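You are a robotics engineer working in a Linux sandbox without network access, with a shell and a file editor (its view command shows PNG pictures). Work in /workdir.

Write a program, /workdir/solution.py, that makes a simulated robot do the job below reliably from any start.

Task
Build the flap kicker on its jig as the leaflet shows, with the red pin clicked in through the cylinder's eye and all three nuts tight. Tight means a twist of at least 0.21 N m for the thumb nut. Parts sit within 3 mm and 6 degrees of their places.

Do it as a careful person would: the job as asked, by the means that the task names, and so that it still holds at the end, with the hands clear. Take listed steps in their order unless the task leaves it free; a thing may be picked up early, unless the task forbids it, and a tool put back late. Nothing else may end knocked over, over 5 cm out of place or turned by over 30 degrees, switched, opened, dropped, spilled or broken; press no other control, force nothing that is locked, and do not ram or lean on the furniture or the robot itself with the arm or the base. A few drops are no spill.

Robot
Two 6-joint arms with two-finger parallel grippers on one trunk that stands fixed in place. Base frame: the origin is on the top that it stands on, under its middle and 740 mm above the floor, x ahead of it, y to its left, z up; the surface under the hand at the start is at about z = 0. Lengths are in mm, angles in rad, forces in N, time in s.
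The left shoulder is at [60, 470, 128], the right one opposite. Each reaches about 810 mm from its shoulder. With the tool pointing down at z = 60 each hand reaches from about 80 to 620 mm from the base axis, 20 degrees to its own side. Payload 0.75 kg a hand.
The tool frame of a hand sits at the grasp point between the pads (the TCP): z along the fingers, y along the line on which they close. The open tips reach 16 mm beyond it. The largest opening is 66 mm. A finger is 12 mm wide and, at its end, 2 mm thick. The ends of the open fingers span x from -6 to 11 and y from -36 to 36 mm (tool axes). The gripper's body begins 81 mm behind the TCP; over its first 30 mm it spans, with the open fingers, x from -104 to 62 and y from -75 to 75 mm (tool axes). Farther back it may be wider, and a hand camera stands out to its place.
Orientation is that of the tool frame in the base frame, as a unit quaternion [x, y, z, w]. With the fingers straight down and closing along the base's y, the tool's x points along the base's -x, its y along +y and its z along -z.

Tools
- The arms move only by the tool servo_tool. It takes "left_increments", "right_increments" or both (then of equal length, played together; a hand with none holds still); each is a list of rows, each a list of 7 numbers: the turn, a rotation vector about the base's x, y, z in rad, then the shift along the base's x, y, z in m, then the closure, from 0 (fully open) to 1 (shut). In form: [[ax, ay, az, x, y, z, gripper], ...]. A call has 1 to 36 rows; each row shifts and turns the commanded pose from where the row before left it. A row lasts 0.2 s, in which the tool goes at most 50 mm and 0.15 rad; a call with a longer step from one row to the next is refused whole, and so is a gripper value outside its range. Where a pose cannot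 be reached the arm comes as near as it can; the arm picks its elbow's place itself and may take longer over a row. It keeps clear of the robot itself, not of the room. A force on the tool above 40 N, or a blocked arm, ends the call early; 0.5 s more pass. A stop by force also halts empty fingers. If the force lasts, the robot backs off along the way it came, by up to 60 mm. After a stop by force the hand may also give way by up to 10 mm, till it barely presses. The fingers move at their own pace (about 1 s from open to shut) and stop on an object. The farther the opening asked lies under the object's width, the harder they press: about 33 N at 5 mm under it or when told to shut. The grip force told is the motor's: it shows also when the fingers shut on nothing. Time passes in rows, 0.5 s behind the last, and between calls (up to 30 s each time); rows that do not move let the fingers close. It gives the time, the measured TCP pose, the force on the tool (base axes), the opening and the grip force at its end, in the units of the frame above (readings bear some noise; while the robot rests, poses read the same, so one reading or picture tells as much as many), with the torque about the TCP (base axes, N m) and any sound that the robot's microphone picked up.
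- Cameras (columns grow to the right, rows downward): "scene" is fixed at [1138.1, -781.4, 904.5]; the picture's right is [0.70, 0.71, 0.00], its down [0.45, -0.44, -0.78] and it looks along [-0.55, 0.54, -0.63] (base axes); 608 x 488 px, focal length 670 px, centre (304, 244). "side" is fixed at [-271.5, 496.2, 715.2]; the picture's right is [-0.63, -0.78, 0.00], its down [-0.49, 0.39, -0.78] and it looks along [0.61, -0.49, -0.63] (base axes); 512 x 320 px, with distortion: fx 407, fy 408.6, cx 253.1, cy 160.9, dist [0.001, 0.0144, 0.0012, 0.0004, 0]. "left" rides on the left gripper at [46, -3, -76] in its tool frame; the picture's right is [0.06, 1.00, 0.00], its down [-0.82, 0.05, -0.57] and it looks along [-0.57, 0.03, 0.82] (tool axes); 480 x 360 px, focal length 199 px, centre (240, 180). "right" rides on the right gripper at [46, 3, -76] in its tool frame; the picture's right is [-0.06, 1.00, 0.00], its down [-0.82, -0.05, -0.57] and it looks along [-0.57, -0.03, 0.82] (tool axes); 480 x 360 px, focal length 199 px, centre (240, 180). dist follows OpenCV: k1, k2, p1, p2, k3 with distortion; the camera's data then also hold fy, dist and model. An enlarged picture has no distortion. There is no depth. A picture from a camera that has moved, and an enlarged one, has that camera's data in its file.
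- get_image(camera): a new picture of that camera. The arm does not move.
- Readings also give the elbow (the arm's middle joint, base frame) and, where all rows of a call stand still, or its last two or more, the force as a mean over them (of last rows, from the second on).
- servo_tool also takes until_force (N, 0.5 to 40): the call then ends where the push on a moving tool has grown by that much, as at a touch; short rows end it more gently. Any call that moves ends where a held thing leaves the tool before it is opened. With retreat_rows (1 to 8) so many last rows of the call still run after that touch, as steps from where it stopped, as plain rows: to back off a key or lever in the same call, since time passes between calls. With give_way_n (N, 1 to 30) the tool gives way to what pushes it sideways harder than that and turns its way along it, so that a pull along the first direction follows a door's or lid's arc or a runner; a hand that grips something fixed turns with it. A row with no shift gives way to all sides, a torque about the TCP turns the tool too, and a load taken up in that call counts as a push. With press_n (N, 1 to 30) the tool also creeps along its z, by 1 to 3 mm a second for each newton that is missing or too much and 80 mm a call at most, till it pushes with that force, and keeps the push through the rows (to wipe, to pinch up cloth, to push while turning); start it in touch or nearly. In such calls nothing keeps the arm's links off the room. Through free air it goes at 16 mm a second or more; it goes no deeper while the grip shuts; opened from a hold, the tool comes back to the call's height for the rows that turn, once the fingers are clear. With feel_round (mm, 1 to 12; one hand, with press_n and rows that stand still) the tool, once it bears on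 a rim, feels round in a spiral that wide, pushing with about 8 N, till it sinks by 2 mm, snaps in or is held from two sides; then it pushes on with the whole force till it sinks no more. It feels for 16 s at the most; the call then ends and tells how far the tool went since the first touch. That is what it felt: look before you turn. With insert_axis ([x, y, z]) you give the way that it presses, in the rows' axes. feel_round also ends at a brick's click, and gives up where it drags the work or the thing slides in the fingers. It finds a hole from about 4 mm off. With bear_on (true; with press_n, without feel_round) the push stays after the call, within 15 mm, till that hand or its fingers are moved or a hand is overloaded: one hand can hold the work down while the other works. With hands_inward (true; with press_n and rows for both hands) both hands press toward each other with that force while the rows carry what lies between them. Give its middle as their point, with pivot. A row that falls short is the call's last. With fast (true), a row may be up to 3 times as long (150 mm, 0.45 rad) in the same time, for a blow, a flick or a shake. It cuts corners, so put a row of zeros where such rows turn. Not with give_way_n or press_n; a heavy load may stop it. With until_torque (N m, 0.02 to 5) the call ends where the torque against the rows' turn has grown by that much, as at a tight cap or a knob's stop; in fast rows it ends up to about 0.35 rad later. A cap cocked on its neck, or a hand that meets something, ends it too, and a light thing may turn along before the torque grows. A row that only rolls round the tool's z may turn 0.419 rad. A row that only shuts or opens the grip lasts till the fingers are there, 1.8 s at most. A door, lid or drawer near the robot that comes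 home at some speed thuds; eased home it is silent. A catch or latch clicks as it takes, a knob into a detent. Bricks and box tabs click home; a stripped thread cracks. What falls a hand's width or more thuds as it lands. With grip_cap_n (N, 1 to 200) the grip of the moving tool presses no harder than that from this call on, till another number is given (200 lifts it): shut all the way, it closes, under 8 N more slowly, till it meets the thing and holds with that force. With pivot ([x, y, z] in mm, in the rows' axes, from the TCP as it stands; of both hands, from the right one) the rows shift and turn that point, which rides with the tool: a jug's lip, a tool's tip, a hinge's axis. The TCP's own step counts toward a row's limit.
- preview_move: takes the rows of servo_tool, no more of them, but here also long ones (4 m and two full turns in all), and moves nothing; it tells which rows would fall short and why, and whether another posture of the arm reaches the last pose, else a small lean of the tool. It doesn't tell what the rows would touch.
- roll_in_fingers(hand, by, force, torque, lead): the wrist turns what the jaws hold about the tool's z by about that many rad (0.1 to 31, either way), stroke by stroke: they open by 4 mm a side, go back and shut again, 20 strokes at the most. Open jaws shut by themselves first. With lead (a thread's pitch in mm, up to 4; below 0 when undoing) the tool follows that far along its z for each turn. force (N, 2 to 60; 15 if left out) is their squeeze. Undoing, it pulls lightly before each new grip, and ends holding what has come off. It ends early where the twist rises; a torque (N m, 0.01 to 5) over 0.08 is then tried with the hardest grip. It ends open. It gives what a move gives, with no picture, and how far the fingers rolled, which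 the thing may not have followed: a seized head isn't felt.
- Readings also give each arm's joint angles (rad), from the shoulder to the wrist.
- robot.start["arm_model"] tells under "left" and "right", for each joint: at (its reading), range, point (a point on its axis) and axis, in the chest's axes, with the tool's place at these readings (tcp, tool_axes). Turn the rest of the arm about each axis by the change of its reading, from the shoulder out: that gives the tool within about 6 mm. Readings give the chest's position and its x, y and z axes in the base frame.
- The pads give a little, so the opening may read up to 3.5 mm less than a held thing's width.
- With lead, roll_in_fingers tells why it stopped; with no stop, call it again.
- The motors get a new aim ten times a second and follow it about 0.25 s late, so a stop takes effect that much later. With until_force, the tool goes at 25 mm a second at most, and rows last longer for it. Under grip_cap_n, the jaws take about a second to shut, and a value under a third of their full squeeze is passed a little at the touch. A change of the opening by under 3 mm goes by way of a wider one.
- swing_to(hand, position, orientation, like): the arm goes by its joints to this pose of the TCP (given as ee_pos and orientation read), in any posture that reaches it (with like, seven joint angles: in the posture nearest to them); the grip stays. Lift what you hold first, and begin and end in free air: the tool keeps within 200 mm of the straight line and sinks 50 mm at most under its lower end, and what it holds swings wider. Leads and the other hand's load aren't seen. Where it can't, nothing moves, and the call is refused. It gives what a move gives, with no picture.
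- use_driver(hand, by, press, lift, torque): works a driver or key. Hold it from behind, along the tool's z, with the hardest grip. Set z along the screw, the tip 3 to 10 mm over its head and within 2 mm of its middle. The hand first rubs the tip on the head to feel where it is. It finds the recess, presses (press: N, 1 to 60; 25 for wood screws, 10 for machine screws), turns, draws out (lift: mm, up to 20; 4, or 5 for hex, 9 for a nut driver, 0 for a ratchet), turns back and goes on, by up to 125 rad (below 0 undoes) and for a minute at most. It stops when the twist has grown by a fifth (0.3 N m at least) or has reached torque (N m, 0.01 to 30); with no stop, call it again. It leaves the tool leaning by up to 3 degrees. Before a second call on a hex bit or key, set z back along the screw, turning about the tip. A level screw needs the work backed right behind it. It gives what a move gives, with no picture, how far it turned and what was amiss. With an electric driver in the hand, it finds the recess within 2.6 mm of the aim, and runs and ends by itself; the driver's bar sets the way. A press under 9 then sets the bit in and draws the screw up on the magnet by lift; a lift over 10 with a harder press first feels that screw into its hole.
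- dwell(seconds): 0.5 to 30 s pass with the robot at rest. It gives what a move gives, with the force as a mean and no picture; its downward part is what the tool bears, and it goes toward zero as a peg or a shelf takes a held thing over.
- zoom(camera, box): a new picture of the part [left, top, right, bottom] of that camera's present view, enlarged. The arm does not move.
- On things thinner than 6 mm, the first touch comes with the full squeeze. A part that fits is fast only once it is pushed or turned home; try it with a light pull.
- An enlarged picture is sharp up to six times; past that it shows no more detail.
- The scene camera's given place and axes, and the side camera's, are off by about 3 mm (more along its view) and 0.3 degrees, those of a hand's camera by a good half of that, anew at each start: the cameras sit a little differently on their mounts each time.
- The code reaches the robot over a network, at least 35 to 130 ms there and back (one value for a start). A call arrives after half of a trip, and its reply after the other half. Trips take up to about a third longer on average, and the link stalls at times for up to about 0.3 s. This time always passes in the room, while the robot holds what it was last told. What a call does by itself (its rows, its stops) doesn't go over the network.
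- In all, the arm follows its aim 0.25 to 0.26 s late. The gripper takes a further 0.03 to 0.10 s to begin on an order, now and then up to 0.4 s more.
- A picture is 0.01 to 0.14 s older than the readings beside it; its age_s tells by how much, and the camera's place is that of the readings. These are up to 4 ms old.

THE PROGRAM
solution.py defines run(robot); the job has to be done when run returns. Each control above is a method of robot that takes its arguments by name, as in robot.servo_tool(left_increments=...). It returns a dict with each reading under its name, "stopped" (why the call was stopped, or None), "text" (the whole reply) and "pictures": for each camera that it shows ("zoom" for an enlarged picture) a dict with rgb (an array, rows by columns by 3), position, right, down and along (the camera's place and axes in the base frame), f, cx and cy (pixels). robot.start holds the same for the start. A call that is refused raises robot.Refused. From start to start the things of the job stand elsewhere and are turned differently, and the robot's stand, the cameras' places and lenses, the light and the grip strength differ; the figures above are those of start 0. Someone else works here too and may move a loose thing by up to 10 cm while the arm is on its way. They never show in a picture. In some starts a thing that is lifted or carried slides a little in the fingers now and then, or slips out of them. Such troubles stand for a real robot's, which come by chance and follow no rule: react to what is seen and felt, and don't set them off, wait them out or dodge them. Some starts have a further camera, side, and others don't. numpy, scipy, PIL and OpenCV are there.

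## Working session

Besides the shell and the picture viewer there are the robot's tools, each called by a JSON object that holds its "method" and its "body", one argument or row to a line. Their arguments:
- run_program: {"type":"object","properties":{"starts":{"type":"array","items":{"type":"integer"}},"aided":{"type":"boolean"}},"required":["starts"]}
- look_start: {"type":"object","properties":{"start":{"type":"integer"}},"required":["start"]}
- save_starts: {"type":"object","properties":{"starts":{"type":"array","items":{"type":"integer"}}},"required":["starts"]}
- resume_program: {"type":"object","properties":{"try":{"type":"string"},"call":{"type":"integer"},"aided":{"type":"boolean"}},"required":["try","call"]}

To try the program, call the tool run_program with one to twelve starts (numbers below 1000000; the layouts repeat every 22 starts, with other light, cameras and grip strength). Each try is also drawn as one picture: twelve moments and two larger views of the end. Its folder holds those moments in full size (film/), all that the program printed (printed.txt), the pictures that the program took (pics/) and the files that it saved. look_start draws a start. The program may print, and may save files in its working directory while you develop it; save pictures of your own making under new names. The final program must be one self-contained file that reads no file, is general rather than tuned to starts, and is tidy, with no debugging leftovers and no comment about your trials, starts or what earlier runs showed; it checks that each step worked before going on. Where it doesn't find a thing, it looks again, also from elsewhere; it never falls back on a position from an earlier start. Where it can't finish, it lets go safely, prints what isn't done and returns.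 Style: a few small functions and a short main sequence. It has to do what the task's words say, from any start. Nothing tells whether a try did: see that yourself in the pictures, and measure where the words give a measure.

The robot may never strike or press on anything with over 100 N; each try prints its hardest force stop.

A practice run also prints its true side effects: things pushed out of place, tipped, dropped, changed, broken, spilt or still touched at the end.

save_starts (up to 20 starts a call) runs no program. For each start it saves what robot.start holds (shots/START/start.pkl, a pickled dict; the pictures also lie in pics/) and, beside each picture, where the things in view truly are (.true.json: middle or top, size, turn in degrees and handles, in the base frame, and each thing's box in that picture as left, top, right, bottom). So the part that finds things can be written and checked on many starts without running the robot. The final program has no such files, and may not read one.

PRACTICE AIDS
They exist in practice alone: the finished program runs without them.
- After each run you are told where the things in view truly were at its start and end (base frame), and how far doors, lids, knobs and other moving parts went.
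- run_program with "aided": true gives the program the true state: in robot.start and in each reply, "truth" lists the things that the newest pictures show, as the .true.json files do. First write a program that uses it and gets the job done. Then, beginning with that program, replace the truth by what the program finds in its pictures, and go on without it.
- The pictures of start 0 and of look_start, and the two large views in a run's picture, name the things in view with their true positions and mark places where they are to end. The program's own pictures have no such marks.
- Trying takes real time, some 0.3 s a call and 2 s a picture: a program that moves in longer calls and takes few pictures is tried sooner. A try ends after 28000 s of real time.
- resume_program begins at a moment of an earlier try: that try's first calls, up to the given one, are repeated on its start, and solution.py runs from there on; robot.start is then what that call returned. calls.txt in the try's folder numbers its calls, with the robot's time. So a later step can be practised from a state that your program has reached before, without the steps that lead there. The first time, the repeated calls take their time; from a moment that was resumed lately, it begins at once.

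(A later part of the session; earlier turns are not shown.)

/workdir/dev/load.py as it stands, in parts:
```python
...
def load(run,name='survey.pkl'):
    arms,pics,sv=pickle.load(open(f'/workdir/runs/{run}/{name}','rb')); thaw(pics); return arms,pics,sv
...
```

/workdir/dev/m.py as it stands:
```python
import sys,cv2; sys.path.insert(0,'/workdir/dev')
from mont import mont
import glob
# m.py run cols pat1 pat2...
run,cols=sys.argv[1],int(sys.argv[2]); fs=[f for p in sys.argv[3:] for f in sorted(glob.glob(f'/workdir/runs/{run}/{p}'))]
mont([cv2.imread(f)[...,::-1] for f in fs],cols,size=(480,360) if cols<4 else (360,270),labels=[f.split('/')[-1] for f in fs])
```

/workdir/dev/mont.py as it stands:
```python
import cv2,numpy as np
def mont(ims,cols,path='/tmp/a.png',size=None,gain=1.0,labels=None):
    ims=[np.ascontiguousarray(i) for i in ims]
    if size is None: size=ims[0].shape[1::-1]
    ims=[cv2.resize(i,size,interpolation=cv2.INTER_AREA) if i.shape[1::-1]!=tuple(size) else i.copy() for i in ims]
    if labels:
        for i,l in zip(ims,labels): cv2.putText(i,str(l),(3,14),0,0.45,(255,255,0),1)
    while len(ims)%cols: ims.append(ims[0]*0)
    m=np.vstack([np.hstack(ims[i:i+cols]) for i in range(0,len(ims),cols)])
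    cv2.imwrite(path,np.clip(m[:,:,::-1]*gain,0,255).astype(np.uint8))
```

View /tmp/a.png

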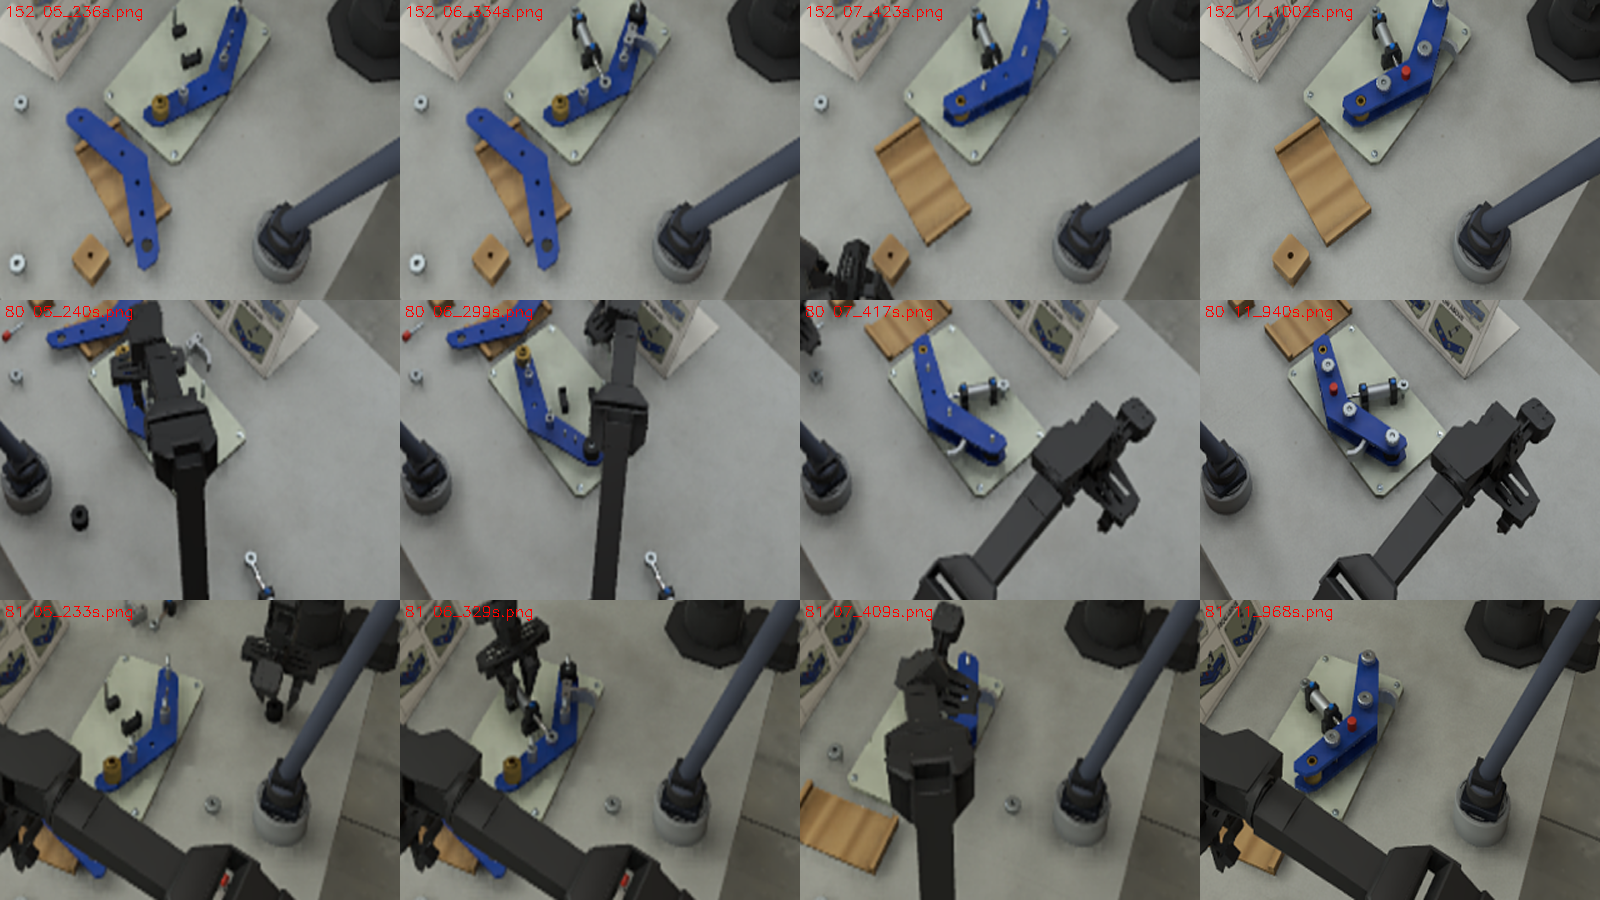

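View /workdir/runs/041_start73/film.png

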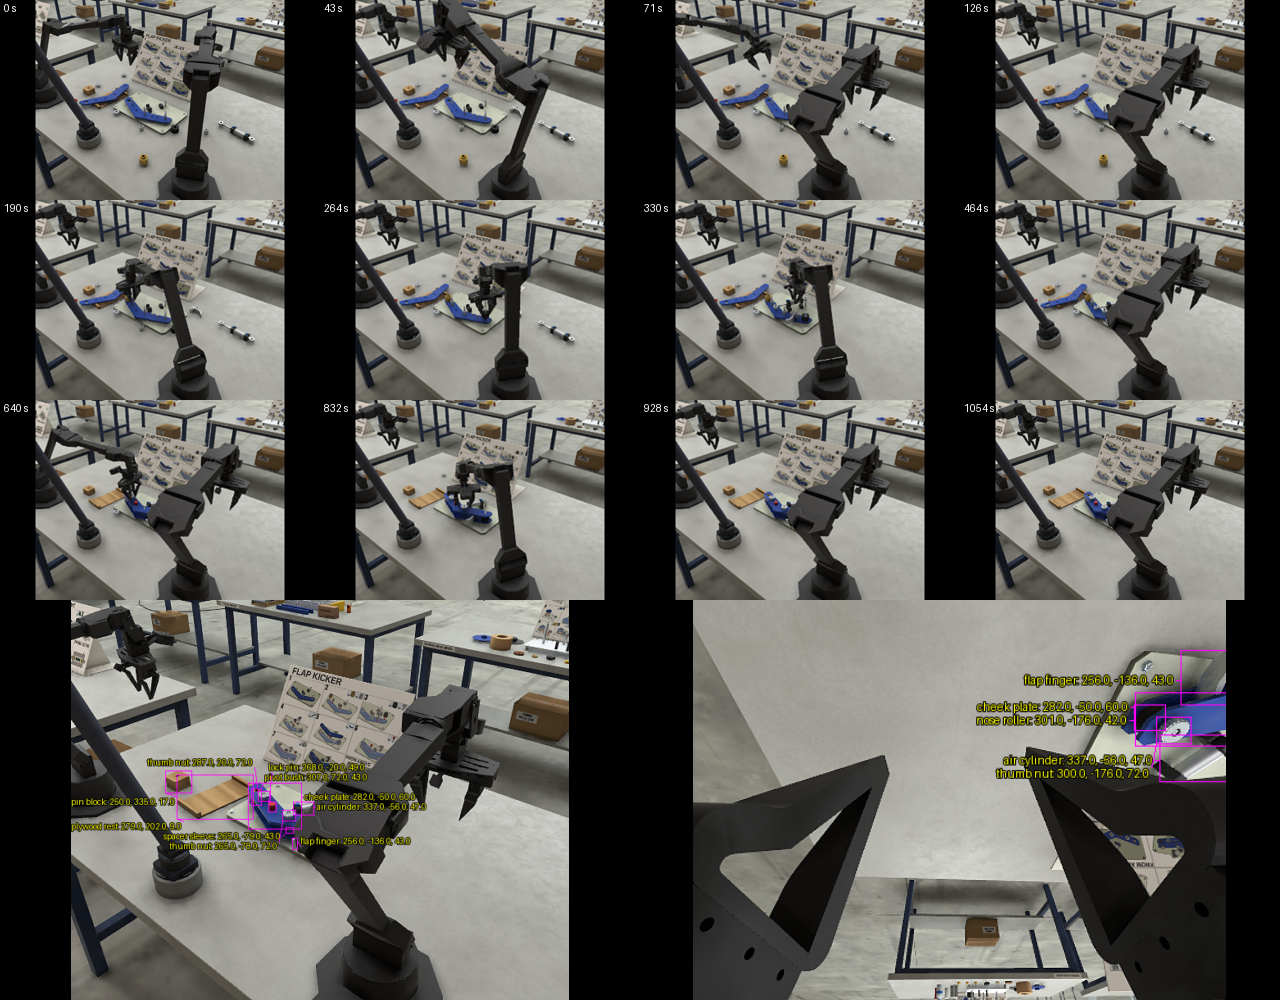

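```bash
cd /workdir; grep -v "servo_tool$\|zoom$\|swing_to$" runs/041_start73/calls.txt | head -20; ls runs/041_start75/pics/*.png | wc -l; awk '{print $1,$2,$4}' runs/041_start75/calls.txt | grep zoom | awk '{printf "%s@%s ", $1,$2}'; echo; ls runs/041_start75/pics/*.png | xargs -n1 basename | tr '\n' ' '
```

```text
110
6@7.5 8@14.9 10@19.9 12@23.7 15@34.0 18@43.3 20@45.7 22@47.8 24@49.8 26@51.9 28@54.1 30@56.2 32@58.0 36@69.7 38@77.0 40@79.7 42@86.8 44@89.5 46@93.6 48@95.8 50@97.9 52@100.0 54@102.4 56@104.7 58@106.7 60@113.6 63@137.0 70@148.0 71@148.1 80@158.0 84@167.5 91@178.7 92@178.9 108@196.5 110@201.2 117@212.6 118@212.8 134@230.4 136@233.8 143@245.1 144@245.2 160@262.6 162@266.5 169@278.6 170@278.8 178@285.7 182@290.9 184@294.2 191@306.0 192@306.2 201@318.2 202@318.4 214@337.7 215@337.9 224@351.5 225@351.8 234@364.4 235@364.6 259@398.1 260@416.8 261@417.8 263@420.8 264@422.1 265@422.7 266@423.2 268@426.4 275@437.9 276@438.2 288@456.8 289@457.0 301@476.5 302@476.7 315@495.6 319@500.4 323@508.9 330@521.1 331@521.3 340@529.5 344@534.1 346@540.4 353@554.4 354@554.5 368@573.0 372@583.3 389@602.7 393@610.9 400@622.7 401@622.9 410@632.5 412@634.1 464@725.9 490@753.5 492@758.0 499@770.8 500@771.0 509@780.4 513@790.2 565@884.7 580@902.0 582@906.8 589@919.3 590@919.5 599@930.0 601@932.5 653@1027.8 667@1044.3 
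000_left.png 000_right.png 000_scene.png 000_side.png 007_zoom.png 010_zoom.png 012_zoom.png 015_zoom.png 019_zoom.png 023_zoom.png 025_zoom.png 028_zoom.png 030_zoom.png 032_zoom.png 035_zoom.png 037_zoom.png 039_zoom.png 044_zoom.png 047_zoom.png 049_zoom.png 052_zoom.png 054_zoom.png 057_zoom.png 059_zoom.png 061_zoom.png 064_zoom.png 066_zoom.png 068_zoom.png 071_zoom.png 074_zoom.png 078_zoom.png 086_zoom.png 087_zoom.png 097_zoom.png 102_zoom.png 110_zoom.png 111_zoom.png 129_zoom.png 131_zoom.png 139_zoom.png 140_zoom.png 158_zoom.png 160_zoom.png 168_zoom.png 169_zoom.png 186_zoom.png 189_zoom.png 196_zoom.png 197_zoom.png 206_zoom.png 210_zoom.png 212_zoom.png 220_zoom.png 221_zoom.png 231_zoom.png 232_zoom.png 245_zoom.png 246_zoom.png 256_zoom.png 257_zoom.png 266_zoom.png 267_zoom.png 293_zoom.png 294_zoom.png 296_zoom.png 298_zoom.png 299_zoom.png 300_zoom.png 301_zoom.png 303_zoom.png 310_zoom.png 311_zoom.png 324_zoom.png 325_zoom.png 338_zoom.png 339_zoom.png 353_zoom.png 357_zoom.png 361_zoom.png 369_zoom.png 370_zoom.png 379_zoom.png 383_zoom.png 386_zoom.png 393_zoom.png 394_zoom.png 409_zoom.png 413_zoom.png 431_zoom.png 435_zoom.png 442_zoom.png 443_zoom.png 453_zoom.png 455_zoom.png 509_zoom.png 536_zoom.png 538_zoom.png 545_zoom.png 546_zoom.png 556_zoom.png 560_zoom.png 614_zoom.png 629_zoom.png 631_zoom.png 639_zoom.png 640_zoom.png 649_zoom.png 651_zoom.png 705_zoom.png 719_zoom.png 
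```

```bash
cd /workdir; python dev/m.py 041_start75 4 pics/212_zoom.png pics/220_zoom.png pics/221_zoom.png pics/231_zoom.png pics/245_zoom.png pics/256_zoom.png pics/266_zoom.png pics/293_zoom.png pics/303_zoom.png pics/310_zoom.png pics/324_zoom.png pics/338_zoom.png pics/339_zoom.png pics/353_zoom.png pics/357_zoom.png; sed -n 184,322p runs/041_start75/calls.txt | awk '{printf "%s:%s:%s ", $1,$2,substr($4,1,2)}'
```

```text
184:294.2:zo 185:295.8:se 186:297.6:se 187:299.0:se 188:300.5:se 189:302.1:se 190:305.9:se 191:306.0:zo 192:306.2:zo 193:307.1:se 194:308.0:se 195:309.0:se 196:310.1:se 197:311.3:se 198:312.1:se 199:316.4:se 200:318.2:se 201:318.2:zo 202:318.4:zo 203:319.7:se 204:320.7:se 205:321.6:se 206:322.8:se 207:324.0:se 208:324.8:se 209:329.2:se 210:330.3:se 211:331.3:se 212:335.7:se 213:337.6:se 214:337.7:zo 215:337.9:zo 216:339.6:se 217:340.6:se 218:341.8:se 219:342.9:se 220:344.1:se 221:345.3:se 222:349.6:se 223:351.4:se 224:351.5:zo 225:351.8:zo 226:353.2:se 227:354.2:se 228:355.1:se 229:356.3:se 230:357.3:se 231:358.2:se 232:362.6:se 233:364.4:se 234:364.4:zo 235:364.6:zo 236:365.9:se 237:366.9:se 238:367.8:se 239:369.0:se 240:369.7:se 241:374.1:se 242:375.9:se 243:377.4:se 244:381.1:se 245:382.2:se 246:383.0:se 247:384.0:se 248:385.1:se 249:386.1:se 250:387.0:se 251:388.0:se 252:389.0:se 253:389.9:se 254:391.0:se 255:392.4:se 256:393.9:se 257:394.7:sw 258:398.1:se 259:398.1:zo 260:416.8:zo 261:417.8:zo 262:420.8:se 263:420.8:zo 264:422.1:zo 265:422.7:zo 266:423.2:zo 267:426.3:se 268:426.4:zo 269:427.9:se 270:429.7:se 271:431.1:se 272:432.6:se 273:434.2:se 274:437.9:se 275:437.9:zo 276:438.2:zo 277:439.1:se 278:440.2:se 279:441.2:se 280:442.4:se 281:443.1:se 282:447.5:se 283:448.5:se 284:449.4:se 285:450.4:se 286:454.8:se 287:456.7:se 288:456.8:zo 289:457.0:zo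 290:458.7:se 291:459.6:se 292:460.6:se 293:461.8:se 294:462.5:se 295:466.9:se 296:468.1:se 297:469.2:se 298:470.2:se 299:474.5:se 300:476.5:se 301:476.5:zo 302:476.7:zo 303:478.2:se 304:479.1:se 305:480.1:se 306:481.3:se 307:482.2:se 308:483.2:se 309:487.5:se 310:488.5:se 311:489.2:se 312:493.6:se 313:494.8:se 314:495.5:se 315:495.6:zo 316:497.1:se 317:498.8:se 318:500.4:se 319:500.4:zo 320:504.7:se 321:505.4:sw 322:508.9:se 
```

View /tmp/a.png

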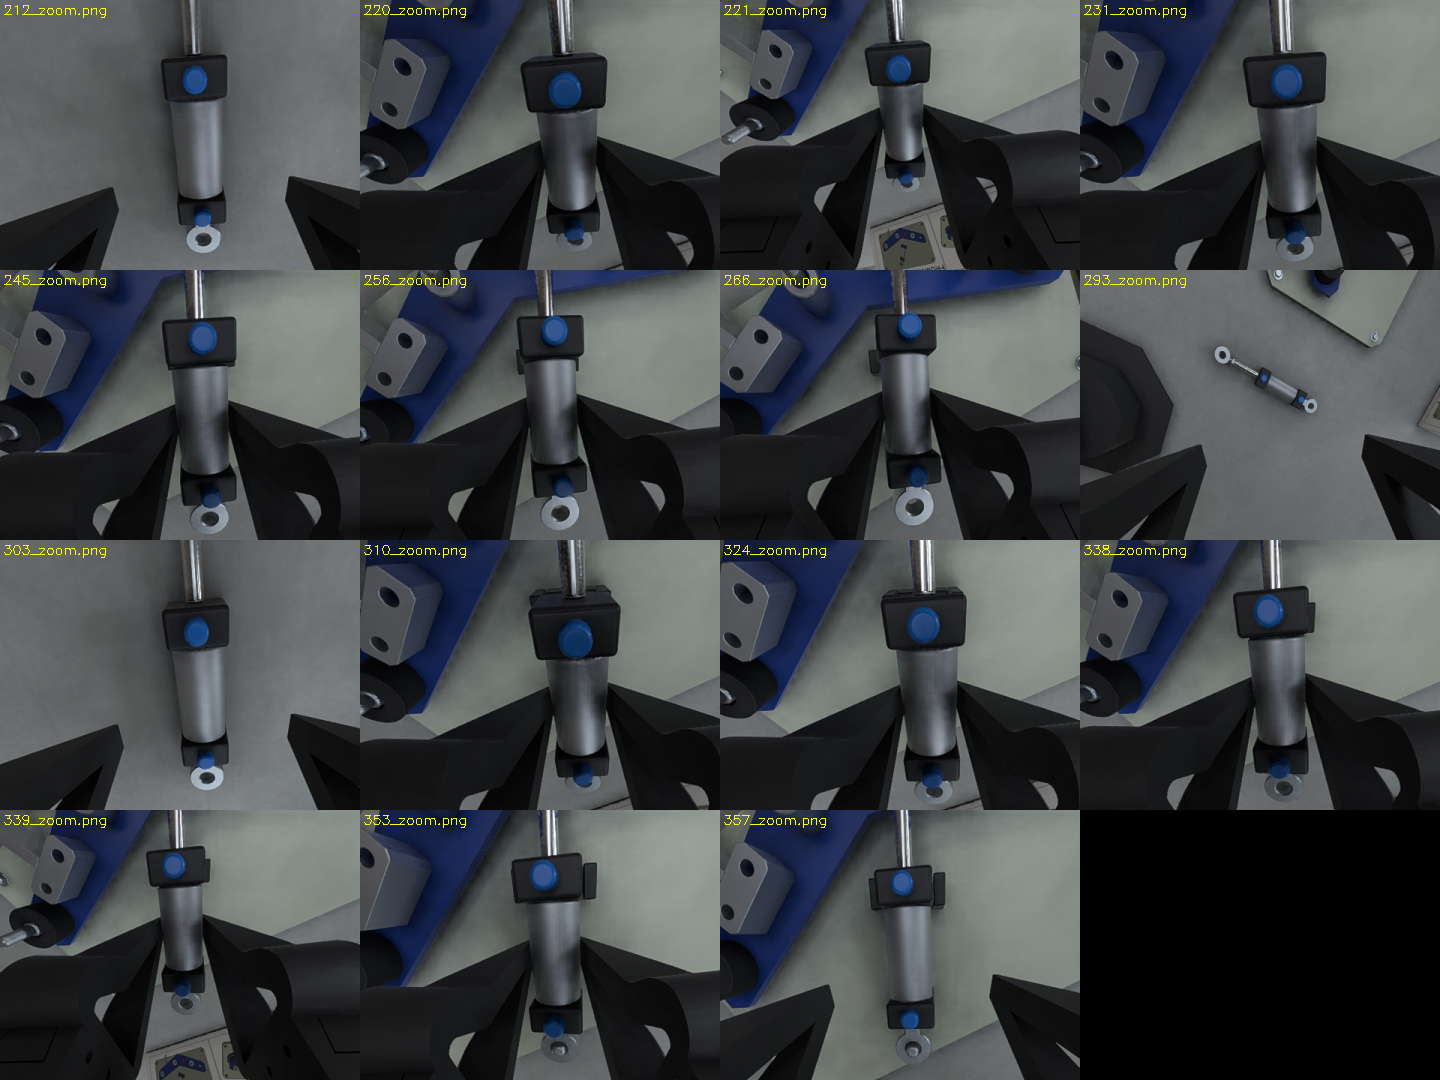

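```bash
cd /workdir; python - <<'E'
import pickle,glob,collections
for f in sorted(glob.glob('runs/040_start*/calls.pkl')):
    c=pickle.load(open(f,'rb'))
    if f.endswith('53/calls.pkl'): print(type(c),len(c),str(c[100])[:600])
    cnt=collections.Counter()
    tq=[]
    for e in c:
        r=[x for x in (e if isinstance(e,(list,tuple)) else [e]) if isinstance(x,dict)]
        for d in r:
            if d.get('heard'): cnt[d['heard']]+=1
    print(f[5:16],dict(cnt))
E
grep -n "#" solution.py | grep -v "# -----" | cut -c1-170
```

```text
<class 'list'> 581 ('servo_tool', {'right_increments': [[3.306438818032805e-05, 0.00013005492277686032, 0.0004506478622788547, -4.390061871083617e-05, 3.677280726120813e-05, -0.003000282050676532, 1.0], [3.414986865734347e-05, 0.00013275380604689188, 0.0004471284825356619, -4.427894494210704e-05, 3.678902796677619e-05, -0.0030002182763653592, 1.0]]}, {'stopped': None, 'text': "t: 184.5\nleft_ee_pos: [269.0, 449.4, 252.8]\nleft_orientation: [0.05, 0.998, -0.002, 0.047]\nleft_contact_force: [-0.4, 1.0, -1.0]\nleft_ft_torque: [0.0, -0.03, -0.04]\nleft_gripper_width: 65.4\nleft_grasp_force: 0.0\nleft_joint angles: [
040_start53 {'snap': 1}
040_start55 {'snap': 1}
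040_start57 {'snap': 1}
040_start58 {'snap': 1}
040_start59 {'snap': 1}
040_start61 {'snap': 1}
040_start63 {'snap': 1}
040_start65 {'snap': 1}
040_start66 {'snap': 1}
040_start67 {'snap': 1}
040_start68 {'snap': 1}
040_start70 {'snap': 1}
372:FRICTION = np.array([4, 12, 5, 1.5, 1.2, 5]) / 1000  # how far each joint trails its motor's aim
375:PAD = np.array([3, 0, 11])  # the middle of the fingertips' pads, in the tool's frame
762:NEVER = 1000  # the cost of a pose that collides or is out of reach
862:SIGHT_LINE = np.array([-0.22, 0, 0.975])  # in the tool's frame: the middle of the camera's free view
892:TILT = 0.003  # how far the direction of a calibrated camera may be off
964:Grip = namedtuple("Grip", "tool width opening cost")  # tool is the hand's pose in the part's frame
965:STYLES = [(PAD, 14, 0), (PAD + (0, 0, 2.5), 8, 6)]  # pad, spare opening and cost: deep and wide, or shallow and narrow
1088:LEVELS = (0, 10.5, REST_TOP, LOWER_TOP - 2, 46, UPPER_TOP, STUD_TOP)  # the heights at which a part may land
1195:STAND_OFF, HOVER = 55, 20  # how far from a grip, and how high over a part's entry, the hand stops to look
1197:Move = namedtuple("Move", "arm grip pose place final")  # a part goes from pose to place: its goal, or a relay
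1263:SURE_MARGIN = 0.2  # a find whose merit is not this far above the least may be a look-alike
1305:    roll = 0.1 if kind is CYLINDER else 0.015  # its round barrel can roll between the pads
1336:        found = 0  # that was the lower plate, which has the same outline
1546:    part.false_leads.append(part.pose)  # until the fingers have closed on it
1583:TIGHT_READING = 0.21 + 0.09  # N m: the twist that counts as tight, plus the friction in the wrist
1584:FIRM_READING = 0.45  # N m: no need to twist any harder
```

{"method": "run_program", "body": {
  "starts": [83,85,87,88,89,90,91,92,93,94,95,96]
}}

```text
start 83: the program ran to its end; ended at 954 s after 571 calls; force stops 0; side effects: none; picture: runs/042_start83/film.png
truly, at the start (base frame, mm): spacer sleeve middle [210.0, -31.0, 13.0], turned -18.0 degrees; spacer sleeve middle [251.0, -465.0, 13.0], turned 90.0 degrees; pivot bush middle [306.0, -364.0, 20.0], turned 149.0 degrees; flap finger middle [162.0, -252.0, 13.0], turned 4.0 degrees; nose roller middle [530.0, -266.0, 12.0], turned 147.0 degrees; air cylinder middle [436.0, -377.0, 18.0], turned -156.0 degrees; cheek plate middle [341.0, 186.0, 22.0], turned 3.0 degrees; lock pin middle [330.0, 317.0, 7.0], turned 177.0 degrees; thumb nut middle [597.0, 198.0, 9.0], turned 21.0 degrees; thumb nut middle [139.0, 25.0, 9.0], turned -64.0 degrees; thumb nut middle [510.0, 319.0, 9.0], turned 13.0 degrees; plywood rest middle [341.0, 189.0, 9.0], turned -87.0 degrees; pin block middle [250.0, 335.0, 17.0], turned -90.0 degrees; leaflet middle [687.0, -62.0, 133.0], turned -90.0 degrees
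truly, at the end (base frame, mm): spacer sleeve middle [288.0, 26.0, 43.0], turned 147.0 degrees; pivot bush middle [308.0, 72.0, 43.0], turned -166.0 degrees; flap finger middle [256.0, -135.0, 43.0], turned -71.0 degrees; nose roller middle [301.0, -176.0, 42.0], turned 132.0 degrees; air cylinder middle [336.0, -57.0, 47.0], turned -28.0 degrees; cheek plate middle [282.0, -50.0, 60.0], turned -90.0 degrees; lock pin middle [268.0, -20.0, 49.0], turned 53.0 degrees; thumb nut middle [265.0, -78.0, 72.0], turned 3.0 degrees; thumb nut middle [287.0, 26.0, 72.0], turned 132.0 degrees; thumb nut middle [300.0, -176.0, 72.0], turned -176.0 degrees; pin block middle [250.0, 335.0, 17.0], turned -90.0 degrees; plywood rest middle [341.0, 189.0, 9.0], turned -87.0 degrees
the sleeve is not where it was; looking again
The flap kicker is built.

start 85: the program ran to its end; ended at 953 s after 594 calls; force stops 0; side effects: none; picture: runs/042_start85/film.png
truly, at the start (base frame, mm): spacer sleeve middle [451.0, -295.0, 13.0], turned 115.0 degrees; spacer sleeve middle [262.0, -328.0, 13.0], turned -12.0 degrees; pivot bush middle [358.0, -187.0, 20.0], turned 73.0 degrees; flap finger middle [456.0, -118.0, 13.0], turned 0.0 degrees; nose roller middle [493.0, -223.0, 12.0], turned -97.0 degrees; air cylinder middle [210.0, -269.0, 18.0], turned 88.0 degrees; cheek plate middle [308.0, 332.0, 22.0], turned -1.0 degrees; lock pin middle [126.0, 102.0, 7.0], turned 138.0 degrees; thumb nut middle [83.0, 182.0, 9.0], turned 100.0 degrees; thumb nut middle [480.0, 58.0, 9.0], turned -52.0 degrees; thumb nut middle [428.0, 236.0, 9.0], turned -22.0 degrees; plywood rest middle [308.0, 335.0, 9.0], turned -91.0 degrees; leaflet middle [656.0,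 15.0, 133.0], turned -88.0 degrees; pin block middle [250.0, 435.0, 17.0], turned -90.0 degrees
truly, at the end (base frame, mm): spacer sleeve middle [288.0, 126.0, 43.0], turned 145.0 degrees; pivot bush middle [307.0, 172.0, 43.0], turned 29.0 degrees; flap finger middle [256.0, -35.0, 43.0], turned -70.0 degrees; nose roller middle [301.0, -76.0, 42.0], turned -97.0 degrees; air cylinder middle [337.0, 44.0, 47.0], turned -28.0 degrees; cheek plate middle [282.0, 50.0, 60.0], turned -90.0 degrees; lock pin middle [268.0, 80.0, 49.0], turned 109.0 degrees; thumb nut middle [265.0, 22.0, 72.0], turned 68.0 degrees; thumb nut middle [287.0, 126.0, 72.0], turned -93.0 degrees; thumb nut middle [300.0, -76.0, 72.0], turned -11.0 degrees; pin block middle [250.0, 435.0, 17.0], turned -90.0 degrees; plywood rest middle [308.0, 335.0, 9.0], turned -91.0 degrees
The flap kicker is built.

start 87: the program ran to its end; ended at 4188 s after 4841 calls; force stops 0; side effects: none; picture: runs/042_start87/film.png
truly, at the start (base frame, mm): spacer sleeve middle [118.0, -109.0, 13.0], turned 73.0 degrees; spacer sleeve middle [259.0, -453.0, 13.0], turned 65.0 degrees; pivot bush middle [331.0, -353.0, 20.0], turned -12.0 degrees; flap finger middle [535.0, -409.0, 13.0], turned -13.0 degrees; nose roller middle [370.0, -505.0, 12.0], turned -94.0 degrees; air cylinder middle [452.0, -113.0, 18.0], turned -93.0 degrees; cheek plate middle [327.0, 190.0, 22.0], turned 2.0 degrees; lock pin middle [113.0, 74.0, 7.0], turned 108.0 degrees; thumb nut middle [462.0, 91.0, 9.0], turned 14.0 degrees; thumb nut middle [53.0, 322.0, 9.0], turned 92.0 degrees; thumb nut middle [335.0, 319.0, 9.0], turned -165.0 degrees; plywood rest middle [326.0, 193.0, 9.0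], turned -88.0 degrees; pin block middle [250.0, 335.0, 17.0], turned -90.0 degrees; leaflet middle [666.0, -13.0, 133.0], turned -93.0 degrees
truly, at the end (base frame, mm): spacer sleeve middle [287.0, 27.0, 43.0], turned 43.0 degrees; spacer sleeve middle [265.0, -78.0, 43.0], turned 127.0 degrees; pivot bush middle [308.0, 72.0, 43.0], turned 33.0 degrees; flap finger middle [255.0, -134.0, 43.0], turned -73.0 degrees; nose roller middle [301.0, -176.0, 42.0], turned -33.0 degrees; air cylinder middle [337.0, -56.0, 47.0], turned -28.0 degrees; cheek plate middle [282.0, -50.0, 60.0], turned -90.0 degrees; lock pin middle [268.0, -20.0, 49.0], turned -57.0 degrees; thumb nut middle [-91.0, 28.0, 15.0], turned 19.0 degrees; thumb nut middle [53.0, 322.0, 9.0], turned 92.0 degrees; thumb nut middle [335.0, 319.0, 9.0], turned -165.0 degrees; pin block middle [250.0, 335.0, 17.0], turned -90.0 degrees; plywood rest middle [326.0, 193.0, 9.0], turned -88.0 degrees
the left arm was stopped: stopped in row 9 (left hand): the held thing left the tool; the commanded pose is now the measured one; looking again
the left arm was stopped: stopped in row 33 (left hand): the held thing left the tool; the commanded pose is now the measured one; looking again
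the nut is not to be found; looking again
no hand can bring the nut to its place; looking again
the nut is not to be found; looking again
the nut is not to be found; looking again
the nut is not to be found; looking again
the nut is not to be found; looking again
no hand can bring the nut to its place; looking again
the nut is not to be found; looking again
no hand can bring the nut to its place; looking again
the nut is not to be found; looking again
no hand can bring the nut to its place; looking again
the nut is not to be found; looking again
the nut is not where it was; looking again
the fingers did not close on the nut; looking again
the nut is not to be found; looking again
no hand can bring the nut to its place; looking again
the fingers did not close on the nut; looking again
the nut is not to be found; looking again
Giving up: the nut could not be fitted
Not done: nut, nut, nut

start 88: the program ran to its end; ended at 1053 s after 645 calls; force stops 0; side effects: none; picture: runs/042_start88/film.png
truly, at the start (base frame, mm): spacer sleeve middle [448.0, -145.0, 13.0], turned 173.0 degrees; spacer sleeve middle [135.0, -118.0, 13.0], turned -51.0 degrees; pivot bush middle [495.0, -140.0, 20.0], turned 172.0 degrees; flap finger middle [128.0, -6.0, 13.0], turned -96.0 degrees; nose roller middle [146.0, -204.0, 12.0], turned 41.0 degrees; air cylinder middle [514.0, -401.0, 18.0], turned 169.0 degrees; cheek plate middle [291.0, 195.0, 22.0], turned 4.0 degrees; lock pin middle [502.0, 240.0, 7.0], turned -80.0 degrees; thumb nut middle [511.0, 24.0, 9.0], turned 174.0 degrees; thumb nut middle [398.0, 325.0, 9.0], turned -69.0 degrees; thumb nut middle [315.0, 300.0, 9.0], turned -60.0 degrees; plywood rest middle [290.0, 198.0, 9.0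], turned -86.0 degrees; pin block middle [250.0, 335.0, 17.0], turned -90.0 degrees; leaflet middle [681.0, -7.0, 133.0], turned -89.0 degrees
truly, at the end (base frame, mm): spacer sleeve middle [265.0, -78.0, 43.0], turned -123.0 degrees; spacer sleeve middle [287.0, 27.0, 43.0], turned -66.0 degrees; pivot bush middle [308.0, 72.0, 43.0], turned -142.0 degrees; flap finger middle [256.0, -135.0, 43.0], turned -70.0 degrees; nose roller middle [301.0, -176.0, 42.0], turned 10.0 degrees; air cylinder middle [337.0, -56.0, 47.0], turned -28.0 degrees; cheek plate middle [282.0, -50.0, 60.0], turned -90.0 degrees; lock pin middle [268.0, -20.0, 49.0], turned 114.0 degrees; thumb nut middle [287.0, 26.0, 72.0], turned 118.0 degrees; thumb nut middle [300.0, -176.0, 72.0], turned 26.0 degrees; thumb nut middle [265.0, -78.0, 72.0], turned -147.0 degrees; pin block middle [250.0, 335.0, 17.0], turned -90.0 degrees; plywood rest middle [290.0, 198.0, 9.0], turned -86.0 degrees
the cylinder does not go in; looking again
The flap kicker is built.

start 89: the program ran to its end; ended at 924 s after 568 calls; force stops 0; side effects: none; picture: runs/042_start89/film.png
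truly, at the start (base frame, mm): spacer sleeve middle [237.0, -519.0, 13.0], turned -155.0 degrees; spacer sleeve middle [277.0, -392.0, 13.0], turned -18.0 degrees; pivot bush middle [101.0, -145.0, 20.0], turned -73.0 degrees; flap finger middle [416.0, -138.0, 13.0], turned -3.0 degrees; nose roller middle [162.0, -242.0, 12.0], turned -23.0 degrees; air cylinder middle [379.0, -374.0, 18.0], turned 67.0 degrees; cheek plate middle [307.0, 147.0, 22.0], turned -13.0 degrees; lock pin middle [419.0, 314.0, 7.0], turned 158.0 degrees; thumb nut middle [527.0, 226.0, 9.0], turned -133.0 degrees; thumb nut middle [123.0, -14.0, 9.0], turned 49.0 degrees; thumb nut middle [9.0, 292.0, 9.0], turned 20.0 degrees; plywood rest middle [307.0, 150.0, 9.0], turned -103.0 degrees; leaflet middle [604.0, -31.0, 133.0], turned -88.0 degrees; pin block middle [200.0, 285.0, 17.0], turned -90.0 degrees
truly, at the end (base frame, mm): spacer sleeve middle [237.0, -24.0, 43.0], turned -68.0 degrees; spacer sleeve middle [215.0, -128.0, 43.0], turned 24.0 degrees; pivot bush middle [258.0, 22.0, 43.0], turned -88.0 degrees; flap finger middle [206.0, -185.0, 43.0], turned -71.0 degrees; nose roller middle [250.0, -225.0, 42.0], turned 21.0 degrees; air cylinder middle [287.0, -106.0, 47.0], turned -28.0 degrees; cheek plate middle [232.0, -100.0, 60.0], turned -90.0 degrees; lock pin middle [218.0, -70.0, 49.0], turned -27.0 degrees; thumb nut middle [237.0, -24.0, 72.0], turned -163.0 degrees; thumb nut middle [215.0, -128.0, 72.0], turned -56.0 degrees; thumb nut middle [250.0, -226.0, 72.0], turned 121.0 degrees; pin block middle [200.0, 285.0, 17.0], turned -90.0 degrees; plywood rest middle [307.0, 150.0, 9.0], turned -103.0 degrees
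The flap kicker is built.

start 90: the program ran to its end; ended at 915 s after 565 calls; force stops 0; side effects: none; picture: runs/042_start90/film.png
truly, at the start (base frame, mm): spacer sleeve middle [382.0, -291.0, 13.0], turned 121.0 degrees; spacer sleeve middle [196.0, -478.0, 13.0], turned -4.0 degrees; pivot bush middle [450.0, -157.0, 20.0], turned 83.0 degrees; flap finger middle [194.0, -257.0, 13.0], turned -8.0 degrees; nose roller middle [210.0, -104.0, 12.0], turned 32.0 degrees; air cylinder middle [367.0, -416.0, 18.0], turned -111.0 degrees; cheek plate middle [276.0, 221.0, 22.0], turned 2.0 degrees; lock pin middle [310.0, 414.0, 7.0], turned 3.0 degrees; thumb nut middle [85.0, 70.0, 9.0], turned 142.0 degrees; thumb nut middle [497.0, 384.0, 9.0], turned -30.0 degrees; thumb nut middle [524.0, 295.0, 9.0], turned -15.0 degrees; plywood rest middle [276.0, 224.0, 9.0], turned -88.0 degrees; pin block middle [250.0, 335.0, 17.0], turned -90.0 degrees; leaflet middle [629.0, 7.0, 133.0], turned -87.0 degrees
truly, at the end (base frame, mm): spacer sleeve middle [265.0, -77.0, 43.0], turned 103.0 degrees; spacer sleeve middle [287.0, 27.0, 43.0], turned -30.0 degrees; pivot bush middle [307.0, 72.0, 43.0], turned 136.0 degrees; flap finger middle [256.0, -135.0, 43.0], turned -71.0 degrees; nose roller middle [301.0, -176.0, 42.0], turned 93.0 degrees; air cylinder middle [336.0, -56.0, 47.0], turned -28.0 degrees; cheek plate middle [282.0, -50.0, 60.0], turned -90.0 degrees; lock pin middle [268.0, -20.0, 49.0], turned -49.0 degrees; thumb nut middle [287.0, 26.0, 72.0], turned 61.0 degrees; thumb nut middle [265.0, -78.0, 72.0], turned -131.0 degrees; thumb nut middle [300.0, -176.0, 72.0], turned 32.0 degrees; pin block middle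 [250.0, 335.0, 17.0], turned -90.0 degrees; plywood rest middle [276.0, 224.0, 9.0], turned -88.0 degrees
The flap kicker is built.

start 91: the program ran to its end; ended at 895 s after 570 calls; force stops 0; side effects: none; picture: runs/042_start91/film.png
truly, at the start (base frame, mm): spacer sleeve middle [146.0, 21.0, 13.0], turned -172.0 degrees; spacer sleeve middle [58.0, -276.0, 13.0], turned 93.0 degrees; pivot bush middle [181.0, -73.0, 20.0], turned 18.0 degrees; flap finger middle [142.0, 105.0, 13.0], turned -104.0 degrees; nose roller middle [181.0, -288.0, 12.0], turned -143.0 degrees; air cylinder middle [373.0, -212.0, 18.0], turned -90.0 degrees; cheek plate middle [386.0, 273.0, 22.0], turned 0.0 degrees; lock pin middle [319.0, 444.0, 7.0], turned 152.0 degrees; thumb nut middle [107.0, 189.0, 9.0], turned -151.0 degrees; thumb nut middle [206.0, 178.0, 9.0], turned -29.0 degrees; thumb nut middle [483.0, 142.0, 9.0], turned 161.0 degrees; plywood rest middle [386.0, 276.0, 9.0], turned -90.0 degrees; leaflet middle [651.0, -22.0, 133.0], turned -83.0 degrees; pin block middle [250.0, 435.0, 17.0], turned -90.0 degrees
truly, at the end (base frame, mm): spacer sleeve middle [288.0, 126.0, 43.0], turned -110.0 degrees; spacer sleeve middle [265.0, 22.0, 43.0], turned 62.0 degrees; pivot bush middle [308.0, 172.0, 43.0], turned -15.0 degrees; flap finger middle [256.0, -36.0, 43.0], turned -70.0 degrees; nose roller middle [301.0, -76.0, 42.0], turned -143.0 degrees; air cylinder middle [337.0, 44.0, 47.0], turned -28.0 degrees; cheek plate middle [282.0, 50.0, 60.0], turned -90.0 degrees; lock pin middle [268.0, 80.0, 49.0], turned 65.0 degrees; thumb nut middle [265.0, 22.0, 72.0], turned 177.0 degrees; thumb nut middle [287.0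, 126.0, 72.0], turned -115.0 degrees; thumb nut middle [300.0, -76.0, 72.0], turned 87.0 degrees; pin block middle [250.0, 435.0, 17.0], turned -90.0 degrees; plywood rest middle [386.0, 276.0, 9.0], turned -90.0 degrees
The flap kicker is built.

start 92: the program ran to its end; ended at 988 s after 604 calls; force stops 0; side effects: none; picture: runs/042_start92/film.png
truly, at the start (base frame, mm): spacer sleeve middle [430.0, -441.0, 13.0], turned -133.0 degrees; spacer sleeve middle [396.0, -258.0, 13.0], turned -129.0 degrees; pivot bush middle [140.0, -4.0, 20.0], turned 66.0 degrees; flap finger middle [264.0, -270.0, 13.0], turned -93.0 degrees; nose roller middle [176.0, -213.0, 12.0], turned -48.0 degrees; air cylinder middle [445.0, -216.0, 18.0], turned -91.0 degrees; cheek plate middle [341.0, 225.0, 22.0], turned -5.0 degrees; lock pin middle [543.0, 267.0, 7.0], turned 15.0 degrees; thumb nut middle [431.0, 457.0, 9.0], turned 51.0 degrees; thumb nut middle [447.0, 38.0, 9.0], turned -45.0 degrees; thumb nut middle [148.0, 204.0, 9.0], turned 85.0 degrees; plywood rest middle [341.0, 228.0, 9.0], turned -95.0 degrees; leaflet middle [608.0, -151.0, 133.0], turned -84.0 degrees; pin block middle [250.0, 335.0, 17.0], turned -90.0 degrees
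truly, at the end (base frame, mm): spacer sleeve middle [287.0, 27.0, 43.0], turned -85.0 degrees; spacer sleeve middle [265.0, -78.0, 43.0], turned -70.0 degrees; pivot bush middle [307.0, 72.0, 43.0], turned -3.0 degrees; flap finger middle [256.0, -135.0, 43.0], turned -71.0 degrees; nose roller middle [301.0, -176.0, 42.0], turned -3.0 degrees; air cylinder middle [337.0, -57.0, 47.0], turned -28.0 degrees; cheek plate middle [282.0, -50.0, 60.0], turned -90.0 degrees; lock pin middle [268.0, -20.0, 49.0], turned 61.0 degrees; thumb nut middle [300.0, -176.0, 72.0], turned 145.0 degrees; thumb nut middle [287.0, 26.0, 72.0], turned -145.0 degrees; thumb nut middle [265.0, -78.0, 72.0], turned 38.0 degrees; pin block middle [250.0, 335.0, 17.0], turned -90.0 degrees; plywood rest middle [341.0, 228.0, 9.0], turned -95.0 degrees
the bush slipped out; looking again
The flap kicker is built.

start 93: the program ran to its end; ended at 981 s after 586 calls; force stops 0; side effects: none; picture: runs/042_start93/film.png
truly, at the start (base frame, mm): spacer sleeve middle [163.0, -28.0, 13.0], turned -103.0 degrees; spacer sleeve middle [223.0, -444.0, 13.0], turned 44.0 degrees; pivot bush middle [272.0, -320.0, 20.0], turned 36.0 degrees; flap finger middle [454.0, -426.0, 13.0], turned 147.0 degrees; nose roller middle [91.0, -213.0, 12.0], turned -50.0 degrees; air cylinder middle [427.0, -253.0, 18.0], turned 48.0 degrees; cheek plate middle [316.0, 130.0, 22.0], turned 4.0 degrees; lock pin middle [55.0, 122.0, 7.0], turned 126.0 degrees; thumb nut middle [341.0, 277.0, 9.0], turned -163.0 degrees; thumb nut middle [460.0, -94.0, 9.0], turned 157.0 degrees; thumb nut middle [145.0, 361.0, 9.0], turned 84.0 degrees; plywood rest middle [315.0, 133.0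, 9.0], turned -86.0 degrees; pin block middle [200.0, 285.0, 17.0], turned -90.0 degrees; leaflet middle [623.0, -173.0, 133.0], turned -91.0 degrees
truly, at the end (base frame, mm): spacer sleeve middle [215.0, -128.0, 43.0], turned -45.0 degrees; spacer sleeve middle [238.0, -24.0, 43.0], turned 107.0 degrees; pivot bush middle [258.0, 22.0, 43.0], turned 42.0 degrees; flap finger middle [206.0, -185.0, 43.0], turned -71.0 degrees; nose roller middle [250.0, -225.0, 42.0], turned -80.0 degrees; air cylinder middle [287.0, -106.0, 47.0], turned -28.0 degrees; cheek plate middle [232.0, -100.0, 60.0], turned -90.0 degrees; lock pin middle [218.0, -70.0, 49.0], turned -55.0 degrees; thumb nut middle [250.0, -226.0, 72.0], turned -114.0 degrees; thumb nut middle [237.0, -24.0, 72.0], turned 129.0 degrees; thumb nut middle [215.0, -128.0, 72.0], turned -110.0 degrees; pin block middle [200.0, 285.0, 17.0], turned -90.0 degrees; plywood rest middle [315.0, 134.0, 9.0], turned -86.0 degrees
The flap kicker is built.

start 94: the program ran to its end; ended at 956 s after 594 calls; force stops 0; side effects: none; picture: runs/042_start94/film.png
truly, at the start (base frame, mm): spacer sleeve middle [155.0, -48.0, 13.0], turned -119.0 degrees; spacer sleeve middle [215.0, -152.0, 13.0], turned 153.0 degrees; pivot bush middle [210.0, 37.0, 20.0], turned -89.0 degrees; flap finger middle [126.0, 24.0, 13.0], turned 23.0 degrees; nose roller middle [210.0, -331.0, 12.0], turned -147.0 degrees; air cylinder middle [479.0, -373.0, 18.0], turned -156.0 degrees; cheek plate middle [230.0, 268.0, 22.0], turned 22.0 degrees; lock pin middle [347.0, 563.0, 7.0], turned -170.0 degrees; thumb nut middle [474.0, 359.0, 9.0], turned -7.0 degrees; thumb nut middle [609.0,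 374.0, 9.0], turned -103.0 degrees; thumb nut middle [428.0, 415.0, 9.0], turned 44.0 degrees; plywood rest middle [229.0, 271.0, 9.0], turned -68.0 degrees; pin block middle [250.0, 435.0, 17.0], turned -90.0 degrees; leaflet middle [643.0, 57.0, 133.0], turned -95.0 degrees
truly, at the end (base frame, mm): spacer sleeve middle [288.0, 126.0, 43.0], turned -103.0 degrees; spacer sleeve middle [265.0, 22.0, 43.0], turned 153.0 degrees; pivot bush middle [306.0, 172.0, 43.0], turned 180.0 degrees; flap finger middle [256.0, -35.0, 43.0], turned -70.0 degrees; nose roller middle [301.0, -76.0, 42.0], turned -132.0 degrees; air cylinder middle [337.0, 43.0, 47.0], turned -28.0 degrees; cheek plate middle [282.0, 50.0, 60.0], turned -90.0 degrees; lock pin middle [268.0, 80.0, 49.0], turned -6.0 degrees; thumb nut middle [265.0, 22.0, 72.0], turned -80.0 degrees; thumb nut middle [287.0, 126.0, 72.0], turned 136.0 degrees; thumb nut middle [300.0, -76.0, 72.0], turned -22.0 degrees; pin block middle [250.0, 435.0, 17.0], turned -90.0 degrees; plywood rest middle [229.0, 271.0, 9.0], turned -68.0 degrees
the left arm was stopped: stopped in row 5 (left hand): the held thing left the tool; the commanded pose is now the measured one; looking again
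the fingers did not close on the nut; looking again
The flap kicker is built.

start 95: the program ran to its end; ended at 957 s after 589 calls; force stops 0; side effects: none; picture: runs/042_start95/film.png
truly, at the start (base frame, mm): spacer sleeve middle [366.0, -357.0, 13.0], turned -29.0 degrees; spacer sleeve middle [197.0, -120.0, 13.0], turned 42.0 degrees; pivot bush middle [57.0, -263.0, 20.0], turned 104.0 degrees; flap finger middle [474.0, -246.0, 13.0], turned -10.0 degrees; nose roller middle [291.0, -240.0, 12.0], turned -53.0 degrees; air cylinder middle [452.0, -458.0, 18.0], turned -97.0 degrees; cheek plate middle [279.0, 199.0, 22.0], turned -6.0 degrees; lock pin middle [132.0, 335.0, 7.0], turned 37.0 degrees; thumb nut middle [211.0, 63.0, 9.0], turned 0.0 degrees; thumb nut middle [522.0, 339.0, 9.0], turned 18.0 degrees; thumb nut middle [330.0, 358.0, 9.0], turned -149.0 degrees; plywood rest middle [279.0, 202.0, 9.0], turned -96.0 degrees; leaflet middle [621.0, 59.0, 133.0], turned -87.0 degrees; pin block middle [250.0, 335.0, 17.0], turned -90.0 degrees
truly, at the end (base frame, mm): spacer sleeve middle [265.0, -78.0, 43.0], turned 0.0 degrees; spacer sleeve middle [288.0, 26.0, 43.0], turned 87.0 degrees; pivot bush middle [307.0, 72.0, 43.0], turned 44.0 degrees; flap finger middle [256.0, -135.0, 43.0], turned -71.0 degrees; nose roller middle [301.0, -176.0, 42.0], turned -83.0 degrees; air cylinder middle [337.0, -56.0, 47.0], turned -28.0 degrees; cheek plate middle [282.0, -50.0, 60.0], turned -90.0 degrees; lock pin middle [268.0, -20.0, 49.0], turned 99.0 degrees; thumb nut middle [287.0, 26.0, 72.0], turned 24.0 degrees; thumb nut middle [265.0, -78.0, 72.0], turned -82.0 degrees; thumb nut middle [300.0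, -176.0, 72.0], turned -36.0 degrees; pin block middle [250.0, 335.0, 17.0], turned -90.0 degrees; plywood rest middle [279.0, 202.0, 9.0], turned -96.0 degrees
The flap kicker is built.

start 96: the program ran to its end; ended at 911 s after 564 calls; force stops 0; side effects: none; picture: runs/042_start96/film.png
truly, at the start (base frame, mm): spacer sleeve middle [448.0, -152.0, 13.0], turned -164.0 degrees; spacer sleeve middle [372.0, -276.0, 13.0], turned -113.0 degrees; pivot bush middle [272.0, -431.0, 20.0], turned 23.0 degrees; flap finger middle [458.0, -338.0, 13.0], turned -102.0 degrees; nose roller middle [71.0, -320.0, 12.0], turned -155.0 degrees; air cylinder middle [190.0, -119.0, 18.0], turned 111.0 degrees; cheek plate middle [239.0, 170.0, 22.0], turned 18.0 degrees; lock pin middle [496.0, 90.0, 7.0], turned -146.0 degrees; thumb nut middle [466.0, 271.0, 9.0], turned -170.0 degrees; thumb nut middle [149.0, 343.0, 9.0], turned -109.0 degrees; thumb nut middle [619.0, 254.0, 9.0], turned -95.0 degrees; plywood rest middle [238.0, 173.0, 9.0], turned -72.0 degrees; pin block middle [250.0, 335.0, 17.0], turned -90.0 degrees; leaflet middle [670.0, -95.0, 133.0], turned -88.0 degrees
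truly, at the end (base frame, mm): spacer sleeve middle [265.0, -78.0, 43.0], turned -105.0 degrees; spacer sleeve middle [287.0, 27.0, 43.0], turned -83.0 degrees; pivot bush middle [308.0, 72.0, 43.0], turned 75.0 degrees; flap finger middle [256.0, -135.0, 43.0], turned -71.0 degrees; nose roller middle [300.0, -175.0, 42.0], turned -178.0 degrees; air cylinder middle [337.0, -56.0, 47.0], turned -28.0 degrees; cheek plate middle [282.0, -50.0, 60.0], turned -90.0 degrees; lock pin middle [268.0, -20.0, 49.0], turned -18.0 degrees; thumb nut middle [287.0, 26.0, 72.0], turned 126.0 degrees; thumb nut middle [265.0, -78.0, 72.0], turned -28.0 degrees; thumb nut middle [300.0, -176.0, 72.0], turned -98.0 degrees; pin block middle [250.0, 335.0, 17.0], turned -90.0 degrees; plywood rest middle [238.0, 173.0, 9.0], turned -72.0 degrees
The flap kicker is built.
```

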